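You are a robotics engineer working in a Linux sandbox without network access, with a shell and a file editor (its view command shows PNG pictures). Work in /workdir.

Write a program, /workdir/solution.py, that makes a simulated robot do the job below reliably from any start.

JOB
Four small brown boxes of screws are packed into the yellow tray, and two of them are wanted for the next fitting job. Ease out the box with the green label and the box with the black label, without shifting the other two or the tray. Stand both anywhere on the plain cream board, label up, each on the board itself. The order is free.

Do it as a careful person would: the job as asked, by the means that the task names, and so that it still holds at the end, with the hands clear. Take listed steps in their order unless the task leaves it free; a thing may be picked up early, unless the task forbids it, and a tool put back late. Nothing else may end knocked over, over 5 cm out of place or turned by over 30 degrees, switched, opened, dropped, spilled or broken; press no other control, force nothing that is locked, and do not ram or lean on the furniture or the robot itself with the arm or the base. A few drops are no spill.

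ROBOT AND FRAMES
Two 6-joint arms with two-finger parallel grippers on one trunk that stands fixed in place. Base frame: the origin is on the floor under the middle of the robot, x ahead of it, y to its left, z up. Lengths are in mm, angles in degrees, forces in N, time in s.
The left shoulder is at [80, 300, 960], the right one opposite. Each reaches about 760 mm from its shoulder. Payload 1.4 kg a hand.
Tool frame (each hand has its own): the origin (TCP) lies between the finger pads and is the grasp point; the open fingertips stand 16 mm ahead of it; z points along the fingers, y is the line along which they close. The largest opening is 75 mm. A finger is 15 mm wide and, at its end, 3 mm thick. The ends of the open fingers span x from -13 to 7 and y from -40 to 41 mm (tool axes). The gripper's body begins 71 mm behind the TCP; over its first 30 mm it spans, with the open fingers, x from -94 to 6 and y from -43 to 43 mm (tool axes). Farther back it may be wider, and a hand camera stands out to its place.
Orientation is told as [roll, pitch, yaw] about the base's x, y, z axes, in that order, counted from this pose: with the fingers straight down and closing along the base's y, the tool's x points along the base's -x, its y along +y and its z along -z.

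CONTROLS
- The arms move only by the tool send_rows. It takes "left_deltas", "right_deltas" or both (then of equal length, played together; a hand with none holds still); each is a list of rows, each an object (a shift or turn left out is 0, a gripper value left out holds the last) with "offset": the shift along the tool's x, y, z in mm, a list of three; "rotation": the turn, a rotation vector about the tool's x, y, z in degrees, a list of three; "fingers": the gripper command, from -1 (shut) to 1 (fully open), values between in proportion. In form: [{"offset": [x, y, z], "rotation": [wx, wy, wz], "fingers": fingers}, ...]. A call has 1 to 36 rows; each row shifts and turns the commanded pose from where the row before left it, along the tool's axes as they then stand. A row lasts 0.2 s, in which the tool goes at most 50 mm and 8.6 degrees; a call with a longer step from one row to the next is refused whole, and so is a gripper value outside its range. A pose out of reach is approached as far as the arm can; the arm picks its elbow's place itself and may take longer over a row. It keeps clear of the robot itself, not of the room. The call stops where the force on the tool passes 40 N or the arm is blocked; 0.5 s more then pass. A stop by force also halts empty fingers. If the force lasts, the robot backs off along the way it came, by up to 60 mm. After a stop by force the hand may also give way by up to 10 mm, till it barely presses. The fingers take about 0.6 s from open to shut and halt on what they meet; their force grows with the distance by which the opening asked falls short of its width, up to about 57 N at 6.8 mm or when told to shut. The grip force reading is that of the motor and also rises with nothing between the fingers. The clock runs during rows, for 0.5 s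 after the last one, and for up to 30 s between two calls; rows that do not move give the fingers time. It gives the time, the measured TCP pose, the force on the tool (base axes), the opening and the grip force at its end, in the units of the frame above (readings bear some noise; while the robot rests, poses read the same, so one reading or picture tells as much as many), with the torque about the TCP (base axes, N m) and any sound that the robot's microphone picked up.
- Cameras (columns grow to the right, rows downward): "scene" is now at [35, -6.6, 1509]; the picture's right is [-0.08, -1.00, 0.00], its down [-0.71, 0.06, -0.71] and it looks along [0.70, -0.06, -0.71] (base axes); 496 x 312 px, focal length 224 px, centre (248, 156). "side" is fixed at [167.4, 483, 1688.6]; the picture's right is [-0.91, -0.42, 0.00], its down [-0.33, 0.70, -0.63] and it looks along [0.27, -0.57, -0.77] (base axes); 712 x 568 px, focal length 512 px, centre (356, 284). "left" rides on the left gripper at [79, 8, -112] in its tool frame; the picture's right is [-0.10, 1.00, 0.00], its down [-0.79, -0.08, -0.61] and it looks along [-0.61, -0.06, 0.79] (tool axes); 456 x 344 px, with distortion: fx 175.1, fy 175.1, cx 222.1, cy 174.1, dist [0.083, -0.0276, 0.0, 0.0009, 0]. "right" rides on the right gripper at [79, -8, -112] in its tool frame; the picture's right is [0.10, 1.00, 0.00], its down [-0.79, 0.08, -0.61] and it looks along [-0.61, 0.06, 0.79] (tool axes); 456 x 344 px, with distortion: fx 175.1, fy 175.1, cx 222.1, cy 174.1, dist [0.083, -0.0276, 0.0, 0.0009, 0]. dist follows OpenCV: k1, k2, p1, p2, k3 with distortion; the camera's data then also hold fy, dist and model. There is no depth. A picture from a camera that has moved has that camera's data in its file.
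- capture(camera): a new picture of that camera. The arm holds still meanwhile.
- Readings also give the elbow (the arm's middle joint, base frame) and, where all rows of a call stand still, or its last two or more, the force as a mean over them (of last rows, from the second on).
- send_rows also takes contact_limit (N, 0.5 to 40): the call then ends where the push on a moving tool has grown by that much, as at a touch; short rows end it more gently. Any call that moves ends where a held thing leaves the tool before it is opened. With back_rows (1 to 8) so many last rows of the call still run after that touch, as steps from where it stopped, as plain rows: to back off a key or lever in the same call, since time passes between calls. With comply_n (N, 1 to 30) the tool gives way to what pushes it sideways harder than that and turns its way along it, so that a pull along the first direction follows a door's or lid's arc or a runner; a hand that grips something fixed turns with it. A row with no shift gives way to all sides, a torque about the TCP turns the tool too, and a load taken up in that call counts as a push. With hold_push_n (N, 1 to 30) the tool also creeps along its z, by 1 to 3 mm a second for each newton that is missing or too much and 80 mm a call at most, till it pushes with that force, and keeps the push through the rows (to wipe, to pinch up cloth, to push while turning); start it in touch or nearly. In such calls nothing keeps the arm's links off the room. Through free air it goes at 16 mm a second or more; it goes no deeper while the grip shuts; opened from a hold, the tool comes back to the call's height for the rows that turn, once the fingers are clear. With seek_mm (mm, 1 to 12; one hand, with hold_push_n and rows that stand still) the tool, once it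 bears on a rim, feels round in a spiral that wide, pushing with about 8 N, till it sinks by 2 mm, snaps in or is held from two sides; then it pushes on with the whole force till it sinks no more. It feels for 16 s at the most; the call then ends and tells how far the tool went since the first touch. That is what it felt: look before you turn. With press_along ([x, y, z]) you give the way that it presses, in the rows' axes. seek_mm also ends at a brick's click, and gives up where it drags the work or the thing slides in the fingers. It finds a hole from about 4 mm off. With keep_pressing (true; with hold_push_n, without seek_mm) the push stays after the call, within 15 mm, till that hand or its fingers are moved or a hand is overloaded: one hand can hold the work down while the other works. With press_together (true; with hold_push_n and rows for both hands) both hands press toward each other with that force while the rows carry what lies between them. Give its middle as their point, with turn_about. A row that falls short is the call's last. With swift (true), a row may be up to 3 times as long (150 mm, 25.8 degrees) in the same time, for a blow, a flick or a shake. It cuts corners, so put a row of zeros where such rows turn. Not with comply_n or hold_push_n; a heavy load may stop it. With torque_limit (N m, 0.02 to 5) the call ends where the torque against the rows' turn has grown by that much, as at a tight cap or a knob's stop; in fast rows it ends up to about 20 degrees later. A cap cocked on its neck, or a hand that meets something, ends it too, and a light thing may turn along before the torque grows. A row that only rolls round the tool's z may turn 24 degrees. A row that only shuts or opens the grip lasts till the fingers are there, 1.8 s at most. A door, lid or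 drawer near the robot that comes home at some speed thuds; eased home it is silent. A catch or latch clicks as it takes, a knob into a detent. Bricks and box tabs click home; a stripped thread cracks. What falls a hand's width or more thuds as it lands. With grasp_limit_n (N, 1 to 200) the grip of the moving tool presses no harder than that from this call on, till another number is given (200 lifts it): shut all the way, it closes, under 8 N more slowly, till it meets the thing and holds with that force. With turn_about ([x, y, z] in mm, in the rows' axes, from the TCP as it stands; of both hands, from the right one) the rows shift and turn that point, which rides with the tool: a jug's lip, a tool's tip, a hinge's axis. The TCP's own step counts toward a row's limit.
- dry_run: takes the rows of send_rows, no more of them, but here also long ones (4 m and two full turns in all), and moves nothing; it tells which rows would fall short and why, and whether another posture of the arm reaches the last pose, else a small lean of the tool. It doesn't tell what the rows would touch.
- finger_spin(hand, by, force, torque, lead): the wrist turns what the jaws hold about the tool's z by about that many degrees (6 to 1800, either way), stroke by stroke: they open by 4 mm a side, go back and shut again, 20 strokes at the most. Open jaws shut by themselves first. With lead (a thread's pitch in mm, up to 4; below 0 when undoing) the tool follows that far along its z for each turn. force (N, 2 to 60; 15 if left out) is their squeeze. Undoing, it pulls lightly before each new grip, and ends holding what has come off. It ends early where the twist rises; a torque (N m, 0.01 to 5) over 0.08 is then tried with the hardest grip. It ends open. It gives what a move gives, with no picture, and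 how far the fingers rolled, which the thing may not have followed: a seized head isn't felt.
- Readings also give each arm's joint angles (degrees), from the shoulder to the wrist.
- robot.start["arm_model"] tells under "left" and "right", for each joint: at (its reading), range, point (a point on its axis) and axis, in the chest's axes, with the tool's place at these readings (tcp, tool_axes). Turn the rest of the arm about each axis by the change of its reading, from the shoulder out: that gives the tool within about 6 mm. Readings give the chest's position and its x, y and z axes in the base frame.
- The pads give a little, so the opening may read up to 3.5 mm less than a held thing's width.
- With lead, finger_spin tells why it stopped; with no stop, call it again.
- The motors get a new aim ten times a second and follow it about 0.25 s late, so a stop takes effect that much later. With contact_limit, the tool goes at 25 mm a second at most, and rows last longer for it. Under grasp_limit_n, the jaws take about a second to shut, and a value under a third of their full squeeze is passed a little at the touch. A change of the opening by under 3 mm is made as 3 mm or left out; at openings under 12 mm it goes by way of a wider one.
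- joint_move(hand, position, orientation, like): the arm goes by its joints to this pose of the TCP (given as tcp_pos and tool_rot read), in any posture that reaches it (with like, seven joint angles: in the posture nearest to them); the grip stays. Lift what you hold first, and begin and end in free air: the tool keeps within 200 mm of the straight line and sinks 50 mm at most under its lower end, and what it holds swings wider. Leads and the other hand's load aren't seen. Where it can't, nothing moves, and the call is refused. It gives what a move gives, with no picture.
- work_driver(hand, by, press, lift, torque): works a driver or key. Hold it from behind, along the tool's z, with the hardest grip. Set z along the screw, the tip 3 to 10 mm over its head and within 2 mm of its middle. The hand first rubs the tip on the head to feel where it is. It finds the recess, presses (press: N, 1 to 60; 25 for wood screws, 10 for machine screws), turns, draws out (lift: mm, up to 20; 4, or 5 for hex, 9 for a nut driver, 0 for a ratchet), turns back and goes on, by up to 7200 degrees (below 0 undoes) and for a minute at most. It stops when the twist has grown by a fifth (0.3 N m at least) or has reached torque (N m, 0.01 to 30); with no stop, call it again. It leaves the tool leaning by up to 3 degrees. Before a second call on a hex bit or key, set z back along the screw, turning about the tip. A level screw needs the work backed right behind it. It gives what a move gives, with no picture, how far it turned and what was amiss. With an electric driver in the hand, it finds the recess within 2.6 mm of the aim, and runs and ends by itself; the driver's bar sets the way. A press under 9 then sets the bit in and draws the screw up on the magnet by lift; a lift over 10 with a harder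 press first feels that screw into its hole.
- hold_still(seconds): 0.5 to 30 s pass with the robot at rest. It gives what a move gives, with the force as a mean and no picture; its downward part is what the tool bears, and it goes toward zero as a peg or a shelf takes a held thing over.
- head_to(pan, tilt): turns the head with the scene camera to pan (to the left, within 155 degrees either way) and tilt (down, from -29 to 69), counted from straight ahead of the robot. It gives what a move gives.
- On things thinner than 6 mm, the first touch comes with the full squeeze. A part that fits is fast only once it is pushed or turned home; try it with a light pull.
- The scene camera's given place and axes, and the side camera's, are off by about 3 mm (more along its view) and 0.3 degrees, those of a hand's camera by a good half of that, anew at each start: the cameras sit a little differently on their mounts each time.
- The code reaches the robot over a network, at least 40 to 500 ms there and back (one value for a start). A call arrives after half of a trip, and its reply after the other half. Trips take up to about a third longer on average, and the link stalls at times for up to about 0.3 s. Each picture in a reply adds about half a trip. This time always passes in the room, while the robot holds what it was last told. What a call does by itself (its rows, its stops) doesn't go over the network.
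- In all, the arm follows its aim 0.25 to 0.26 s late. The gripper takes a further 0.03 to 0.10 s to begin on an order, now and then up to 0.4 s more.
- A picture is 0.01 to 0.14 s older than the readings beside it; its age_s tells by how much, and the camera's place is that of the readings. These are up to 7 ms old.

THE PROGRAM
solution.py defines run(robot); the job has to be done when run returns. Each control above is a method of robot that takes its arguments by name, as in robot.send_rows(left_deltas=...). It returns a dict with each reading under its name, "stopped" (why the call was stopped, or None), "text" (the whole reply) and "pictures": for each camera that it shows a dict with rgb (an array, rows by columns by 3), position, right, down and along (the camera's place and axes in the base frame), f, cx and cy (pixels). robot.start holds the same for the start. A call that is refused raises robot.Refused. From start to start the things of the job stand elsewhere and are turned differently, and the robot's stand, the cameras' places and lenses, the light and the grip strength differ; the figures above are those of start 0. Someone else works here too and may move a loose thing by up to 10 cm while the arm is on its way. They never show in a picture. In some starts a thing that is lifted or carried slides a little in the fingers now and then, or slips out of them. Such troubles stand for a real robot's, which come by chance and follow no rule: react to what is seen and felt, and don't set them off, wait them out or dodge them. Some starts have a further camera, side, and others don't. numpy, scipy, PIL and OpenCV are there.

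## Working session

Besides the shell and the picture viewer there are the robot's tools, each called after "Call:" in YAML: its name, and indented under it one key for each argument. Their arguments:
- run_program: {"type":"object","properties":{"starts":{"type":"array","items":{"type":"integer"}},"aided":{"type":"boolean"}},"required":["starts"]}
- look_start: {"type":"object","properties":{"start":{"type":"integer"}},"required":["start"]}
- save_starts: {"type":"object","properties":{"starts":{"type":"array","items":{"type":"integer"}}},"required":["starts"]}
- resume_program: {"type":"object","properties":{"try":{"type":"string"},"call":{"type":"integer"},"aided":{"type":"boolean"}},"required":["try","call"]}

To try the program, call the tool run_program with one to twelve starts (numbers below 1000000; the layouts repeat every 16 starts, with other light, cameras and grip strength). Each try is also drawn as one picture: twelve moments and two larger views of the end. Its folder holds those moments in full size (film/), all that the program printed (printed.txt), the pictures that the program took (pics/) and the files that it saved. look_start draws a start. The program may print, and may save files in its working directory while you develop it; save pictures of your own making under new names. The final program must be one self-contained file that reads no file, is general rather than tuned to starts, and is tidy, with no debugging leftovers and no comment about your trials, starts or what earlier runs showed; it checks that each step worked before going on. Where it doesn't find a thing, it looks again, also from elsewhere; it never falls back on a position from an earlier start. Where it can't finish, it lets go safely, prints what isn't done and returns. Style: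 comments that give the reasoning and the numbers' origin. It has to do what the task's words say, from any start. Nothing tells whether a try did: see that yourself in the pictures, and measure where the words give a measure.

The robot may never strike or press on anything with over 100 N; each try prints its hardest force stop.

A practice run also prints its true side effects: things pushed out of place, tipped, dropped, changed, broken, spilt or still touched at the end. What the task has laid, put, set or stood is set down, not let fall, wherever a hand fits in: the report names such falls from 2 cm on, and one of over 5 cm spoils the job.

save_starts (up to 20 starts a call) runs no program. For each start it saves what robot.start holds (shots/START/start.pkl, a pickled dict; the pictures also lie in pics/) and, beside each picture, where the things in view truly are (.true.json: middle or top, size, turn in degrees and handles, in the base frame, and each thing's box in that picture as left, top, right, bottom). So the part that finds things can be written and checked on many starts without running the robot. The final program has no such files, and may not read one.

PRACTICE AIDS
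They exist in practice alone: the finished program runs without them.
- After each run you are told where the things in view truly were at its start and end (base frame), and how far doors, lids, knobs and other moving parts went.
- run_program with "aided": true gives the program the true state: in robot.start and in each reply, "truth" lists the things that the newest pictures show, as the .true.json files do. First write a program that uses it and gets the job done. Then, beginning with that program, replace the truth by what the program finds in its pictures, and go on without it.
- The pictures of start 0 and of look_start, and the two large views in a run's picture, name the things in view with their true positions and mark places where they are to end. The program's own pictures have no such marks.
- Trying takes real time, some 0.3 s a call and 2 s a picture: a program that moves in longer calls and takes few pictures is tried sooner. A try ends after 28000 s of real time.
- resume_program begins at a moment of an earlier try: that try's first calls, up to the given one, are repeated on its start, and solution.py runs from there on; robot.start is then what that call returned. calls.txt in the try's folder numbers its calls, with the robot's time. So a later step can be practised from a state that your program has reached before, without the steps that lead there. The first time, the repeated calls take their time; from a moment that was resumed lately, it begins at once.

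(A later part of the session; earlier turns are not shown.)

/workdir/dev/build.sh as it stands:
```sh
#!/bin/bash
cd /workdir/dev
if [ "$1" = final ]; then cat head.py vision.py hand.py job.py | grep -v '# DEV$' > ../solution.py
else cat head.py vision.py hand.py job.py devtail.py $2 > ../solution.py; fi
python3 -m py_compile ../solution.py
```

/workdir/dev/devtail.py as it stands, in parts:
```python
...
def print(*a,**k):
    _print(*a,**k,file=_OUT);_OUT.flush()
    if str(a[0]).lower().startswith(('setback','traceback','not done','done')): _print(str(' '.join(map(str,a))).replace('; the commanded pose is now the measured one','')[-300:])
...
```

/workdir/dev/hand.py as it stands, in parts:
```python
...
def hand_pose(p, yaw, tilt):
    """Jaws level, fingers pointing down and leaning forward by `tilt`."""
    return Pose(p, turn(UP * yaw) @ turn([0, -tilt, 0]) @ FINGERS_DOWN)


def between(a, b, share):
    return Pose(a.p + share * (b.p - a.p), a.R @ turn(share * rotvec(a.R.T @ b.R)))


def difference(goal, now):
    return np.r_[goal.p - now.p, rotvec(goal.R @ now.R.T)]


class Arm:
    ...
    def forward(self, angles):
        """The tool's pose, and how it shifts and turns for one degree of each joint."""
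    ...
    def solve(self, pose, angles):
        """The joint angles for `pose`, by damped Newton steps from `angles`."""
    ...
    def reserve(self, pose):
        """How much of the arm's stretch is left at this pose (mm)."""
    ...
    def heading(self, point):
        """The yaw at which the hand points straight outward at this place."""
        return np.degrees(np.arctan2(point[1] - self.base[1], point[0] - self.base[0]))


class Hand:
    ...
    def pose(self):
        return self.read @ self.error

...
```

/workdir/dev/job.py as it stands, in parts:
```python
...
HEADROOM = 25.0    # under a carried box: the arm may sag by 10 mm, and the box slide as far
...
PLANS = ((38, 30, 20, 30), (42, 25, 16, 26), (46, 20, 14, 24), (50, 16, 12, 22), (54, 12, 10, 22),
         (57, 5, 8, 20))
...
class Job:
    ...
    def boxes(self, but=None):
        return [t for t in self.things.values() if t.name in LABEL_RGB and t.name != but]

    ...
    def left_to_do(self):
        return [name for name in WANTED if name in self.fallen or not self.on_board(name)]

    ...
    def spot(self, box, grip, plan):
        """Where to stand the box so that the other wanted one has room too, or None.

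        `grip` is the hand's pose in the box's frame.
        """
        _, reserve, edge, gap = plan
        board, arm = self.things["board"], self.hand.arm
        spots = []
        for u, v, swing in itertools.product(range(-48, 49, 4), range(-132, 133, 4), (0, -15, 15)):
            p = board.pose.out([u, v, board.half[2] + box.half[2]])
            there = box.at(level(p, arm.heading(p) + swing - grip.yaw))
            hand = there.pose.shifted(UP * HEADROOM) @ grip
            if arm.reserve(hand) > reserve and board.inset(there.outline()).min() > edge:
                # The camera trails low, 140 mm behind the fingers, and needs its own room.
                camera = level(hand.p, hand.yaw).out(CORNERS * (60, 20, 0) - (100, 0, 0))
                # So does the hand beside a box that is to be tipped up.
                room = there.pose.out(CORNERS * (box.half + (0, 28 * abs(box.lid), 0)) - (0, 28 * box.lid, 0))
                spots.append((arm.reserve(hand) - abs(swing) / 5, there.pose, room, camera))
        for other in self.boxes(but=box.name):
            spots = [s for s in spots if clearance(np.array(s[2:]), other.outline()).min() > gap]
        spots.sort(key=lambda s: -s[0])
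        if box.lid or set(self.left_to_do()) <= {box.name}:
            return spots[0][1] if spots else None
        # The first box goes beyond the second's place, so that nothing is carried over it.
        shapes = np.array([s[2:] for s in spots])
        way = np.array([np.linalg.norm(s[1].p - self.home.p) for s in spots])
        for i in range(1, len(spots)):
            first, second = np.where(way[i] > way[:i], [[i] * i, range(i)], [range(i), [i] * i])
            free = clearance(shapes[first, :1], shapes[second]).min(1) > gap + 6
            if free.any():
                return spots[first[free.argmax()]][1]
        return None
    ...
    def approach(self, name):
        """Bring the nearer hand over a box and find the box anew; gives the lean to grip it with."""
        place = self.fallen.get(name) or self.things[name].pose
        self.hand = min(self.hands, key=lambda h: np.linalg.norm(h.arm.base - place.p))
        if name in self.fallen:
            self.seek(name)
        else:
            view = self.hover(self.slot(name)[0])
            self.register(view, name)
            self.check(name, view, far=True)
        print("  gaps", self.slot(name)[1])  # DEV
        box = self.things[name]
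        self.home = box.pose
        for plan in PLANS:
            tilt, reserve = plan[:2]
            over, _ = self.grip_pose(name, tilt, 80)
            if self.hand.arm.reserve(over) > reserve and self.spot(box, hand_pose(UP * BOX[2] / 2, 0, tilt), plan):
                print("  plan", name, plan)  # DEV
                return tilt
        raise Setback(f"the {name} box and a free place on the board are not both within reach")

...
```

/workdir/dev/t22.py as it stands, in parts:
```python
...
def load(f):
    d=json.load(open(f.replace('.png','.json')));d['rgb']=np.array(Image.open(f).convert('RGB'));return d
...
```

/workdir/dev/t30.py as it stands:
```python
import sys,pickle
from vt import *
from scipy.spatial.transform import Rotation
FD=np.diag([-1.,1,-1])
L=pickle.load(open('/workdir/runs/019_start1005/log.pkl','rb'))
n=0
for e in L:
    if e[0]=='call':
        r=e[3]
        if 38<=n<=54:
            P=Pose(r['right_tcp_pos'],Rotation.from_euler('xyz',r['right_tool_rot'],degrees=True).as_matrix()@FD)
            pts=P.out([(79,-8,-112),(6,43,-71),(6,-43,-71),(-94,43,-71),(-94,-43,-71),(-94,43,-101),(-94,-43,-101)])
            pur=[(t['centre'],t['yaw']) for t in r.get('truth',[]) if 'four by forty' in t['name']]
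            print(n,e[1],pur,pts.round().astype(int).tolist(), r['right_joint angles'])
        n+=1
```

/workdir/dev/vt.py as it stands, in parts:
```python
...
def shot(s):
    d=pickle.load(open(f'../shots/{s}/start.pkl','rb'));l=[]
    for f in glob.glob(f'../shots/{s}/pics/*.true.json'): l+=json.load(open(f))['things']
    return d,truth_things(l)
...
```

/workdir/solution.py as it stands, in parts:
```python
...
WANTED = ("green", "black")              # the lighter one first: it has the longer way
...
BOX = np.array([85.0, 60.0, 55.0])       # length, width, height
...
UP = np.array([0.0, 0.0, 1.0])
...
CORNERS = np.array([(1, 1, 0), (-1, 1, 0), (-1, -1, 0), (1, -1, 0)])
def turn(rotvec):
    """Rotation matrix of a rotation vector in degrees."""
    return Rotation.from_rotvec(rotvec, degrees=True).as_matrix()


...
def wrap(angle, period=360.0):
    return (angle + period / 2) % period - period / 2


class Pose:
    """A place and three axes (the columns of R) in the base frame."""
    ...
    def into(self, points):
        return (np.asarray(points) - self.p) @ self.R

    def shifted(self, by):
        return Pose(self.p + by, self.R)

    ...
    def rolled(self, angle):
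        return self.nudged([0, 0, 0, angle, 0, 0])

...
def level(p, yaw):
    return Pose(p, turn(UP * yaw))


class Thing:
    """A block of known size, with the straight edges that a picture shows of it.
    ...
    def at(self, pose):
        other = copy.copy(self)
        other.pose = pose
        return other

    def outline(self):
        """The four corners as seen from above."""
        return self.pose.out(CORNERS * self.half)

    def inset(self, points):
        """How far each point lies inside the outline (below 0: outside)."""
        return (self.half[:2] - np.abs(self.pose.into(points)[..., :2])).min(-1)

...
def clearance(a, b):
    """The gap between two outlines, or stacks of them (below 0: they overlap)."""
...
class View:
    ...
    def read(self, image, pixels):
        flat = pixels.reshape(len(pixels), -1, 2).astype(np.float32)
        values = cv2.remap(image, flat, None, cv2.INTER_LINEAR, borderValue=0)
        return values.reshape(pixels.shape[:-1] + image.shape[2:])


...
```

View /workdir/runs/019_start1009/film.png

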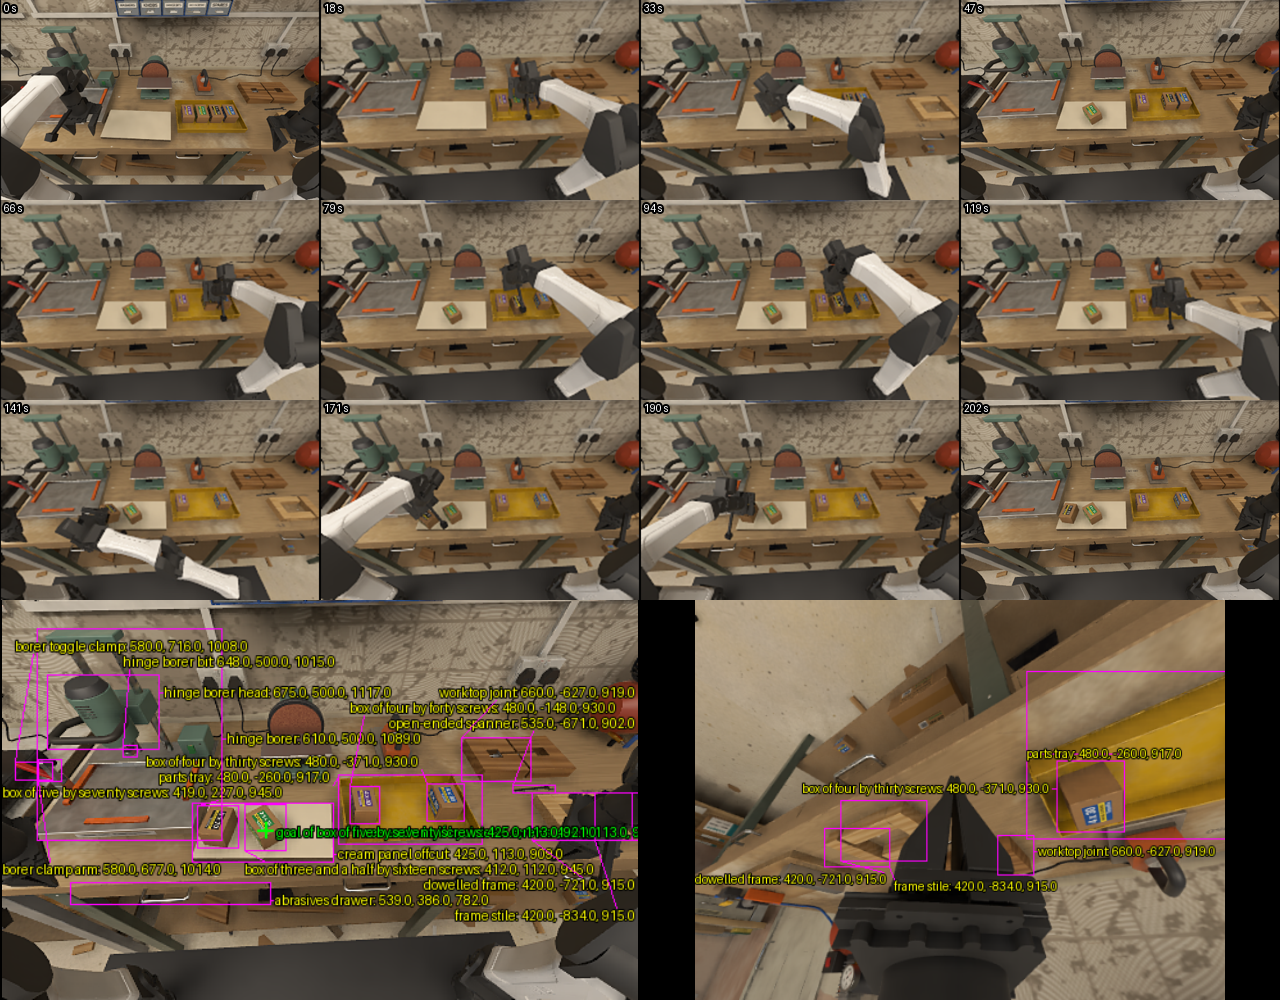

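```bash
cd /workdir/dev; sed -i 's/if 38<=n<=54:/if 38<=n<=54 and "right_tcp_pos" in r:/' t30.py; python3 t30.py; grep -n -A200 "dropped at" ../runs/019_start1009/dev.txt | grep -E "TRUTH|spot|plan|Setback|fallen|gaps|survey" | cut -c1-200;  grep -n -A200 "dropped at" ../runs/019_start1003/dev.txt | grep -E "TRUTH|spot|plan|Setback|fallen|gaps|survey" | cut -c1-200
```

```text
39 send_rows [([530.0, -149.0, 930.0], 180.0)] [[368, -97, 1000], [449, -60, 1040], [451, -134, 996], [526, -91, 1097], [527, -165, 1053], [506, -103, 1116], [508, -177, 1073]] [22.1, 16.3, 0.0, 100.5, 13.9, 82.7, 35.8]
40 send_rows [([530.0, -149.0, 930.0], 180.0)] [[373, -97, 1004], [452, -60, 1048], [456, -133, 1002], [527, -92, 1105], [531, -165, 1060], [508, -105, 1124], [511, -178, 1079]] [21.9, 16.1, 0.0, 100.0, 13.0, 82.0, 35.8]
41 send_rows [([530.0, -149.0, 930.0], 180.0)] [[370, -96, 1040], [450, -58, 1083], [454, -132, 1038], [526, -90, 1141], [529, -164, 1096], [506, -103, 1159], [509, -176, 1115]] [22.1, 14.9, 0.0, 93.1, 21.6, 82.1, 35.8]
43 send_rows [([530.0, -149.0, 930.0], 180.0)] [[378, -57, 1038], [416, 32, 1054], [466, -38, 1050], [482, 74, 1116], [532, 5, 1112], [467, 63, 1140], [517, -7, 1136]] [37.3, 33.6, 0.0, 62.1, 45.5, 88.9, 3.2]
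44 send_rows [([530.0, -149.0, 930.0], 180.0)] [[414, -103, 1014], [472, -42, 1063], [498, -80, 989], [567, -39, 1094], [593, -77, 1021], [564, -66, 1107], [589, -104, 1034]] [18.6, 39.0, 0.0, 71.3, 26.9, 35.4, 28.3]
46 send_rows [([530.0, -149.0, 930.0], 180.0)] [[415, -110, 988], [471, -49, 1040], [500, -84, 967], [565, -44, 1075], [593, -79, 1002], [561, -71, 1087], [590, -107, 1014]] [17.9, 39.5, 0.0, 76.0, 21.1, 33.2, 26.4]
48 send_rows [([530.0, -149.0, 930.0], 180.0)] [[416, -111, 984], [470, -49, 1037], [500, -83, 964], [563, -44, 1073], [593, -78, 1000], [560, -71, 1085], [590, -105, 1012]] [17.9, 39.6, 0.0, 76.6, 19.9, 32.7, 26.0]
49 send_rows [([530.0, -149.0, 930.0], 180.0)] [[416, -110, 983], [470, -49, 1037], [500, -83, 964], [563, -44, 1074], [593, -78, 1001], [560, -71, 1085], [590, -105, 1012]] [17.9, 39.6, 0.0, 76.8, 19.4, 32.5, 26.1]
50 send_rows [([530.0, -149.0, 930.0], 180.0)] [[416, -111, 984], [470, -49, 1038], [501, -83, 965], [563, -44, 1074], [594, -78, 1001], [560, -72, 1086], [591, -105, 1013]] [17.9, 39.5, 0.0, 76.8, 19.4, 32.5, 26.0]
51 send_rows [([530.0, -152.0, 930.0], -178.0)] [[372, -180, 1038], [427, -119, 1091], [456, -153, 1018], [520, -114, 1127], [550, -148, 1054], [517, -141, 1139], [547, -175, 1066]] [10.8, 25.5, 0.0, 84.5, 35.5, 28.3, 15.2]
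52 send_rows [([530.0, -152.0, 930.0], -178.0)] [[161, -415, 1126], [256, -421, 1106], [207, -491, 1106], [335, -476, 1133], [286, -547, 1133], [329, -472, 1161], [279, -542, 1161]] [-41.6, -6.5, 0.0, 96.4, 74.8, 88.3, -6.2]
53 head_to [([530.0, -152.0, 930.0], -178.0)] [[160, -416, 1126], [256, -421, 1106], [206, -492, 1106], [335, -477, 1133], [285, -547, 1133], [328, -472, 1162], [278, -543, 1162]] [-41.8, -6.5, 0.0, 96.4, 74.8, 88.3, -6.4]
112:Setback: dropped at 63
117- #23 survey  tray:0.66/35[ 486. -260.  918.]-0 board:1.00/29[433. 114. 909.]-3 green:0.96/26[419. 113. 946.]34 purple:0.90/25[ 487. -145.  930.]0 blue:0.95/20[ 489. -368.  930.]-1 black:0.92/20[ 4
120-  fallen 34.3 [38.  45.5] x2 lid -1 [ 466.2 -224.7  933. ] [0.  0.  5.9]
121-  fallen 28.6 [33.4 42.9] x2 lid -1 [ 474.9 -223.9  933. ] [0.  0.  5.7]
122-  gaps [21.1 30. ]
123-  plan black (54, 12, 10, 22)
137-   TRUTH black [459.0, -228.0, 933.0] -174 90
141-   TRUTH black [458.0, -228.0, 933.0] -174 90
144-   TRUTH black [456.0, -227.0, 934.0] -174 90
147-   TRUTH black [455.0, -226.0, 935.0] -174 90
150-   TRUTH black [461.0, -225.0, 941.0] -174 90
153-   TRUTH black [460.0, -227.0, 1014.0] -175 90
159-  spot [417.4 219.5 948. ] 41 reserve 34
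161-   TRUTH black [409.0, 210.0, 1011.0] -139 89
163-   TRUTH black [411.0, 221.0, 958.0] -137 34
169-   TRUTH black [410.0, 221.0, 958.0] -138 33
172-   TRUTH black [409.0, 220.0, 957.0] -138 34
176-   TRUTH black [405.0, 225.0, 956.0] -138 25
178-   TRUTH black [390.0, 233.0, 945.0] -129 0
182- #35 survey  tray:0.74/35[ 489. -260.  918.]1 board:1.00/26[433. 114. 909.]-3 green:0.96/26[419. 113. 946.]34 purple:0.92/25[ 487. -145.  930.]0 blue:0.97/20[ 488. -368.  930.]-1 black:0.94/26[397
186-  fallen 27.5 [28.6 30.8] x5 lid 0 [397.2 233.8 945.5] [ 0.   0.  50.3]
187-  fallen 15.7 [21.2 32.2] x2 lid 0 [386.9 242.2 945.5] [ 0.   0.  51.1]
188-  gaps [30. 30.]
189-  plan black (38, 30, 20, 30)
206-   TRUTH black [389.0, 233.0, 946.0] -129 0
209-   TRUTH black [385.0, 235.0, 947.0] -129 1
212-   TRUTH black [391.0, 231.0, 950.0] -129 0
215-   TRUTH black [391.0, 232.0, 972.0] -129 0
220-  spot [423.1 227.1 945.5] -11 reserve 201
222-   TRUTH black [419.0, 233.0, 976.0] 169 1
228-   TRUTH black [420.0, 227.0, 950.0] 169 3
234-   TRUTH black [419.0, 227.0, 947.0] 169 2
237-   TRUTH black [419.0, 227.0, 946.0] 169 1
239-   TRUTH black [419.0, 227.0, 945.0] 169 0
244- #48 survey  tray:0.75/35[ 489. -260.  918.]1 board:1.00/27[433. 114. 909.]-3 green:0.94/26[419. 113. 946.]34 purple:0.90/25[ 487. -145.  930.]0 blue:0.95/20[ 488. -368.  930.]-1 black:0.98/26[426
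51:Setback: dropped at 139
56- #10 survey  tray:0.77/36[ 532. -271.  918.]-1 board:1.00/30[544.  97. 909.]1 blue:1.00/22[ 531. -373.  930.]-1 green:0.70/22[ 573. -145.  930.]14 black:1.00/26[ 531. -299.  930.]-1
59-  fallen 22.6 [24.4 27.9] x6 lid 0 [ 524.  -129.8  985.5] [ 0.   0.  11.5]
60-  fallen 16.7 [22.6 34.5] x1 lid 0 [ 559.  -151.3  985.5] [  0.    0.  -11.7]
61-  gaps [30 30]
62-  plan green (46, 20, 14, 24)
82-   TRUTH green [522.0, -127.0, 986.0] -168 0
86-   TRUTH green [523.0, -126.0, 990.0] -167 0
89-   TRUTH green [522.0, -127.0, 1009.0] -168 0
94-  spot [524.   68.4 945.5] 23 reserve 41
96-   TRUTH green [522.0, 68.0, 964.0] -156 2
102-   TRUTH green [522.0, 69.0, 948.0] -156 3
110-   TRUTH green [521.0, 68.0, 948.0] -156 3
112-   TRUTH green [522.0, 69.0, 945.0] -156 0
117- #25 survey  tray:0.80/37[ 532. -265.  918.]1 board:1.00/30[544.  97. 909.]1 green:0.96/26[523.  65. 946.]23 purple:0.98/26[ 532. -151.  930.]-1 blue:1.00/22[ 531. -373.  930.]-1 black:1.00/26[ 53
121-  gaps [30.  13.2]
122-  plan black (46, 20, 14, 24)
142-   TRUTH black [528.0, -297.0, 931.0] -180 1
145-   TRUTH black [527.0, -298.0, 931.0] -180 1
148-   TRUTH black [530.0, -298.0, 933.0] -180 0
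151-   TRUTH black [533.0, -297.0, 1009.0] -180 0
156-  spot [557.3 -19.1 945.5] 14 reserve 59
158-   TRUTH black [554.0, -23.0, 976.0] -165 0
164-   TRUTH black [558.0, -17.0, 946.0] -165 1
170-   TRUTH black [559.0, -17.0, 945.0] -166 0
178- #39 survey  tray:0.74/37[ 530. -271.  918.]-0 board:1.00/29[544.  97. 909.]1 green:1.00/26[523.  65. 946.]23 purple:0.98/26[ 532. -151.  930.]-0 blue:1.00/26[ 531. -373.  930.]-1 black:1.00/26[56
```

```bash
cd /workdir/dev; cat vt.py | head -50; ls ../shots/1000 ../shots/1000/pics; python3 - <<'E'
import json,glob
f=glob.glob('/workdir/shots/1000/**/*scene*.true.json',recursive=True)[0]
print(str(json.load(open(f)))[:600])
E
```

```text
from vision import *
import pickle,json,glob,time
np.set_printoptions(precision=1,suppress=True,linewidth=170)
NAMES={'box of three and a half by sixteen screws':'green','box of five by seventy screws':'black','box of four by forty screws':'purple','box of four by thirty screws':'blue','cream panel offcut':'board','parts tray':'tray'}
def truth_things(lst):
    o={}
    for t in lst:
        n=NAMES.get(t['name'])
        if n:
            size=BOARD if n=='board' else TRAY if n=='tray' else BOX
            p=np.array(t['centre']);p[2]=np.mean(t['foot_top_z'])
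            o[n]=Thing(n,size,level(p,wrap(t['yaw']-90,180) if n=='tray' else wrap(t['yaw'],180) if n=='board' else wrap(t['yaw']-180)))
    return o
def shot(s):
    d=pickle.load(open(f'../shots/{s}/start.pkl','rb'));l=[]
    for f in glob.glob(f'../shots/{s}/pics/*.true.json'): l+=json.load(open(f))['things']
    return d,truth_things(l)
def draw(view,camera,things,sc=3):
    im=cv2.resize(view.rgb,None,fx=sc,fy=sc,interpolation=cv2.INTER_CUBIC).clip(0,255).astype('uint8')
    im[cv2.resize(view.free,None,fx=sc,fy=sc)<.5,2]=120
    for t,(local,found,normal,_,w) in zip(things,edge_marks(view,camera,things,3)):
        if not len(local): continue
        px=view.pixels(t.pose.out(local),camera)
        for p,f,n,ww in zip(px,found,normal,w):
            ok=ww>.1 and np.linalg.norm(p-f)<1.2
            d=n[::-1]*(1,-1)*2
            cv2.line(im,tuple((((p-d)+.5)*sc*16-8).astype(int)),tuple((((p+d)+.5)*sc*16-8).astype(int)),(0,255,255) if ok else (255,0,0),1,cv2.LINE_AA,4)
    return im
../shots/1000:
pics
start.pkl

../shots/1000/pics:
000_left.json
000_left.png
000_left.true.json
000_right.json
000_right.png
000_right.true.json
000_scene.json
000_scene.png
000_scene.true.json
000_side.json
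000_side.png
000_side.true.json
{'time_s': 0.0, 'things': [{'name': 'box of three and a half by sixteen screws', 'centre': [530.0, -223.0, 930.0], 'size': [85.0, 60.0, 55.0], 'yaw': 180.0, 'tilt': 0, 'foot_top_z': [903.0, 958.0], 'box': [294, 166, 317, 194]}, {'name': 'cream panel offcut', 'centre': [512.0, 106.0, 909.0], 'size': [170.0, 340.0, 18.0], 'yaw': -174.0, 'tilt': 0, 'foot_top_z': [900.0, 918.0], 'box': [163, 167, 265, 216]}, {'name': 'box of five by seventy screws', 'centre': [530.0, -297.0, 930.0], 'size': [85.0, 60.0, 55.0], 'yaw': 180.0, 'tilt': 0, 'foot_top_z': [903.0, 958.0], 'box': [314, 166, 336, 193]}, {'n
```

```bash
cd /workdir/dev; cp job.py job_v6.py; python3 - <<'E'
s=open('job.py').read()
old=s[s.index("        board, arm = self.things[\"board\"], self.hand.arm\n"):s.index("        if box.lid or set(self.left_to_do())")]
new='''        board, arm = self.things["board"], self.hand.arm
        others = [other.outline() for other in self.boxes(but=box.name)]
        spots = []
        for u, v, swing in itertools.product(range(-48, 49, 4), range(-132, 133, 4), (0, -15, 15)):
            p = board.pose.out([u, v, board.half[2] + box.half[2]])
            there = box.at(level(p, arm.heading(p) + swing - grip.yaw))
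            hand = there.pose.shifted(UP * HEADROOM) @ grip
            if arm.reserve(hand) > reserve and board.inset(there.outline()).min() > edge:
                # The camera trails low, 140 mm behind the fingers, and needs its own room.
                camera = level(hand.p, hand.yaw).out(CORNERS * (60, 20, 0) - (100, 0, 0))
                # So does the hand beside a box that is to be tipped up: 56 mm, and better 130.
                room = there.pose.out(CORNERS * (box.half + (0, 28 * abs(box.lid), 0)) - (0, 28 * box.lid, 0))
                apart = min([75] + [clearance(np.array([room, camera]), other).min() for other in others])
                if apart > gap:
                    merit = arm.reserve(hand) - abs(swing) / 5 + 3 * apart * abs(box.lid)
                    spots.append((merit, there.pose, room, camera))
        spots.sort(key=lambda s: -s[0])
'''
s=s.replace(old,new)
old='''        self.hand = min(self.hands, key=lambda h: np.linalg.norm(h.arm.base - place.p))
'''
new='''        self.hand = min(self.hands, key=lambda hand: hand.arm.strain(place))
'''
assert old in s
s=s.replace(old,new).replace("Bring the nearer hand over a box","Bring the better placed hand over a box")
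open('job.py','w').write(s)
s=open('hand.py').read()
old='''        return np.degrees(np.arctan2(point[1] - self.base[1], point[0] - self.base[0]))
'''
new=old+'''
    def strain(self, place):
        """How ill a box suits this arm: degrees that it lies crosswise, and mm too far off."""
        heading = self.heading(place.p)
        return abs(wrap(place.yaw - heading, 180)) + max(0, 30 - self.reserve(hand_pose(place.p, heading, 38)))
'''
s=s.replace(old,new)
open('hand.py','w').write(s)
E
./build.sh final; cp ../solution.py sol_mod.py
cat > t31.py <<'E'
import sys,pickle,time
import vt
from sol_mod import *
np.set_printoptions(precision=1,suppress=True,linewidth=170)
class R: pass
LO=np.array([-148,-88,2,-88,2,-118]);HI=np.array([173,118,175,88,178,118])
BODY=np.array([(x,y,z) for x in (-94,-60,-30,6) for y in (-43,43) for z in (-71,-101,-130)]+[(79+a,-8+b,-112+c) for a in(-15,15) for b in (-15,15) for c in (-15,15)])
for s in range(1000,1016):
    d,th=vt.shot(s);r=R();r.start=d
    out=[]
    for name in WANTED:
      for lid in (1,-1):
        j=Job(r);j.things={n:Thing(n,t.half*2,Pose(t.pose.p,t.pose.R)) for n,t in th.items()}
        assert min(j.hands,key=lambda h:h.arm.strain(j.things[name].pose)).side=='right'
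        if name=='black':
            g=j.things['green'];j.home=g.pose
            sp=next(filter(None,(j.spot(g,hand_pose(UP*27.5,0,p[0]),p) for p in PLANS)))
            j.things['green']=g.at(sp)
        b=Thing(name,BOX,j.things[name].pose,lid);j.home=b.pose;j.things[name]=b;j.fallen[name]=b.pose
        t0=time.process_time()
        for p in PLANS:
            grip=hand_pose(UP*27.5,0,p[0]);sp=j.spot(b,grip,p)
            if sp: break
        if not sp: out.append(f'{name[0]}{lid:+d} none');continue
        arm=j.hand.arm;a=j.hand.angles
        for k in np.linspace(0,1,8): a=arm.solve(between(j.hand.read,sp.shifted(UP*25)@grip,k),a)
        worst=1e9;err=0;cl=1e9
        for k in np.linspace(0,1,8):
            P=sp.rolled(56*lid*k).shifted(UP*(25-15*k))@grip;a=arm.solve(P,a);worst=min(worst,(a-LO).min(),(HI-a).min());err=max(err,np.abs(difference(P,arm.forward(a)[0])).max())
        back=turn(UP*P.yaw)@(-1,0,0)
        o=P.shifted(30*np.cross(P.R[:,1],back)+15*back)
        for Q in (P,between(P,o,.5),o,o.shifted(UP*20+32*back),o.shifted(UP*40+65*back)):
            a=arm.solve(Q,a);worst=min(worst,(a-LO).min(),(HI-a).min())
            for ob in j.boxes(but=name):
                cl=min(cl,np.linalg.norm(np.maximum(np.abs(ob.pose.into(Q.out(BODY)))-ob.half,0),axis=1).min())
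        out.append(f'{name[0]}{lid:+d} t{p[0]} y{sp.p[1]:.0f} lim{worst:.0f} e{err:.0f} cl{cl:.0f}')
    print(s,th['board'].pose.p[:2].round(),' | '.join(out),f'{time.process_time()-t0:.1f}s',flush=True)
E
python3 t31.py
```

```text
1000 [512. 106.] g+1 t38 y5 lim30 e0 cl19 | g-1 t38 y-3 lim-10 e1 cl157 | b+1 t42 y4 lim32 e0 cl17 | b-1 t54 y187 lim37 e0 cl50 1.2s
1001 [410. 104.] g+1 t38 y47 lim28 e0 cl38 | g-1 t38 y3 lim27 e0 cl161 | b+1 t38 y-5 lim38 e0 cl23 | b-1 t50 y209 lim12 e0 cl76 1.4s
1002 [489. 197.] g+1 t46 y129 lim8 e13 cl28 | g-1 t42 y93 lim32 e0 cl134 | b+1 t50 y97 lim37 e0 cl11 | b-1 none 1.3s
1003 [541. 100.] g+1 t42 y28 lim32 e0 cl27 | g-1 t42 y-4 lim13 e0 cl140 | b+1 t50 y-4 lim54 e0 cl13 | b-1 t57 y172 lim12 e86 cl64 1.6s
1004 [444. 107.] g+1 t38 y28 lim40 e0 cl47 | g-1 t38 y8 lim28 e0 cl196 | b+1 t42 y-2 lim43 e0 cl28 | b-1 t54 y216 lim12 e21 cl60 1.7s
1005 [507. 117.] g+1 t38 y29 lim-8 e15 cl27 | g-1 t38 y17 lim30 e0 cl148 | b+1 t42 y5 lim44 e0 cl19 | b-1 t57 y213 lim29 e0 cl34 1.7s
1006 [487. 209.] g+1 t46 y134 lim8 e9 cl30 | g-1 t46 y106 lim34 e0 cl136 | b+1 t46 y105 lim35 e0 cl17 | b-1 none 1.2s
1007 [503.  99.] g+1 t38 y31 lim-8 e8 cl28 | g-1 t38 y3 lim29 e0 cl144 | b+1 t42 y-5 lim12 e0 cl13 | b-1 t57 y207 lim12 e108 cl70 2.0s
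1008 [519. 114.] g+1 t42 y49 lim32 e0 cl35 | g-1 t42 y-3 lim15 e0 cl151 | b+1 t42 y3 lim41 e0 cl18 | b-1 t57 y197 lim12 e84 cl65 1.5s
1009 [425. 113.] g+1 t38 y38 lim4 e0 cl40 | g-1 t38 y14 lim27 e0 cl165 | b+1 t38 y9 lim40 e0 cl25 | b-1 t54 y222 lim-23 e0 cl52 1.7s
1010 [419. 167.] g+1 t38 y83 lim2 e0 cl35 | g-1 t38 y67 lim29 e0 cl158 | b+1 t38 y63 lim41 e0 cl24 | b-1 none 1.8s
1011 [593. 110.] g+1 t46 y2 lim35 e0 cl15 | g-1 t46 y-6 lim8 e13 cl136 | b+1 t54 y-2 lim41 e0 cl10 | b-1 none 1.1s
1012 [531.  99.] g+1 t42 y43 lim32 e0 cl33 | g-1 t42 y-1 lim12 e0 cl147 | b+1 t50 y-5 lim54 e0 cl13 | b-1 t57 y183 lim12 e69 cl65 1.6s
1013 [488. 210.] g+1 t46 y132 lim8 e0 cl29 | g-1 t46 y107 lim34 e0 cl136 | b+1 t46 y102 lim44 e0 cl15 | b-1 none 1.2s
1014 [451. 157.] g+1 t38 y93 lim30 e0 cl37 | g-1 t38 y53 lim-25 e0 cl159 | b+1 t42 y53 lim31 e0 cl17 | b-1 none 1.8s
1015 [530. 158.] g+1 t46 y85 lim35 e0 cl28 | g-1 t46 y49 lim12 e0 cl128 | b+1 t50 y48 lim37 e0 cl11 | b-1 none 1.3s
```

```bash
cd /workdir/dev; ./build.sh dev x_drop.py && echo ok
```

```text
ok
```

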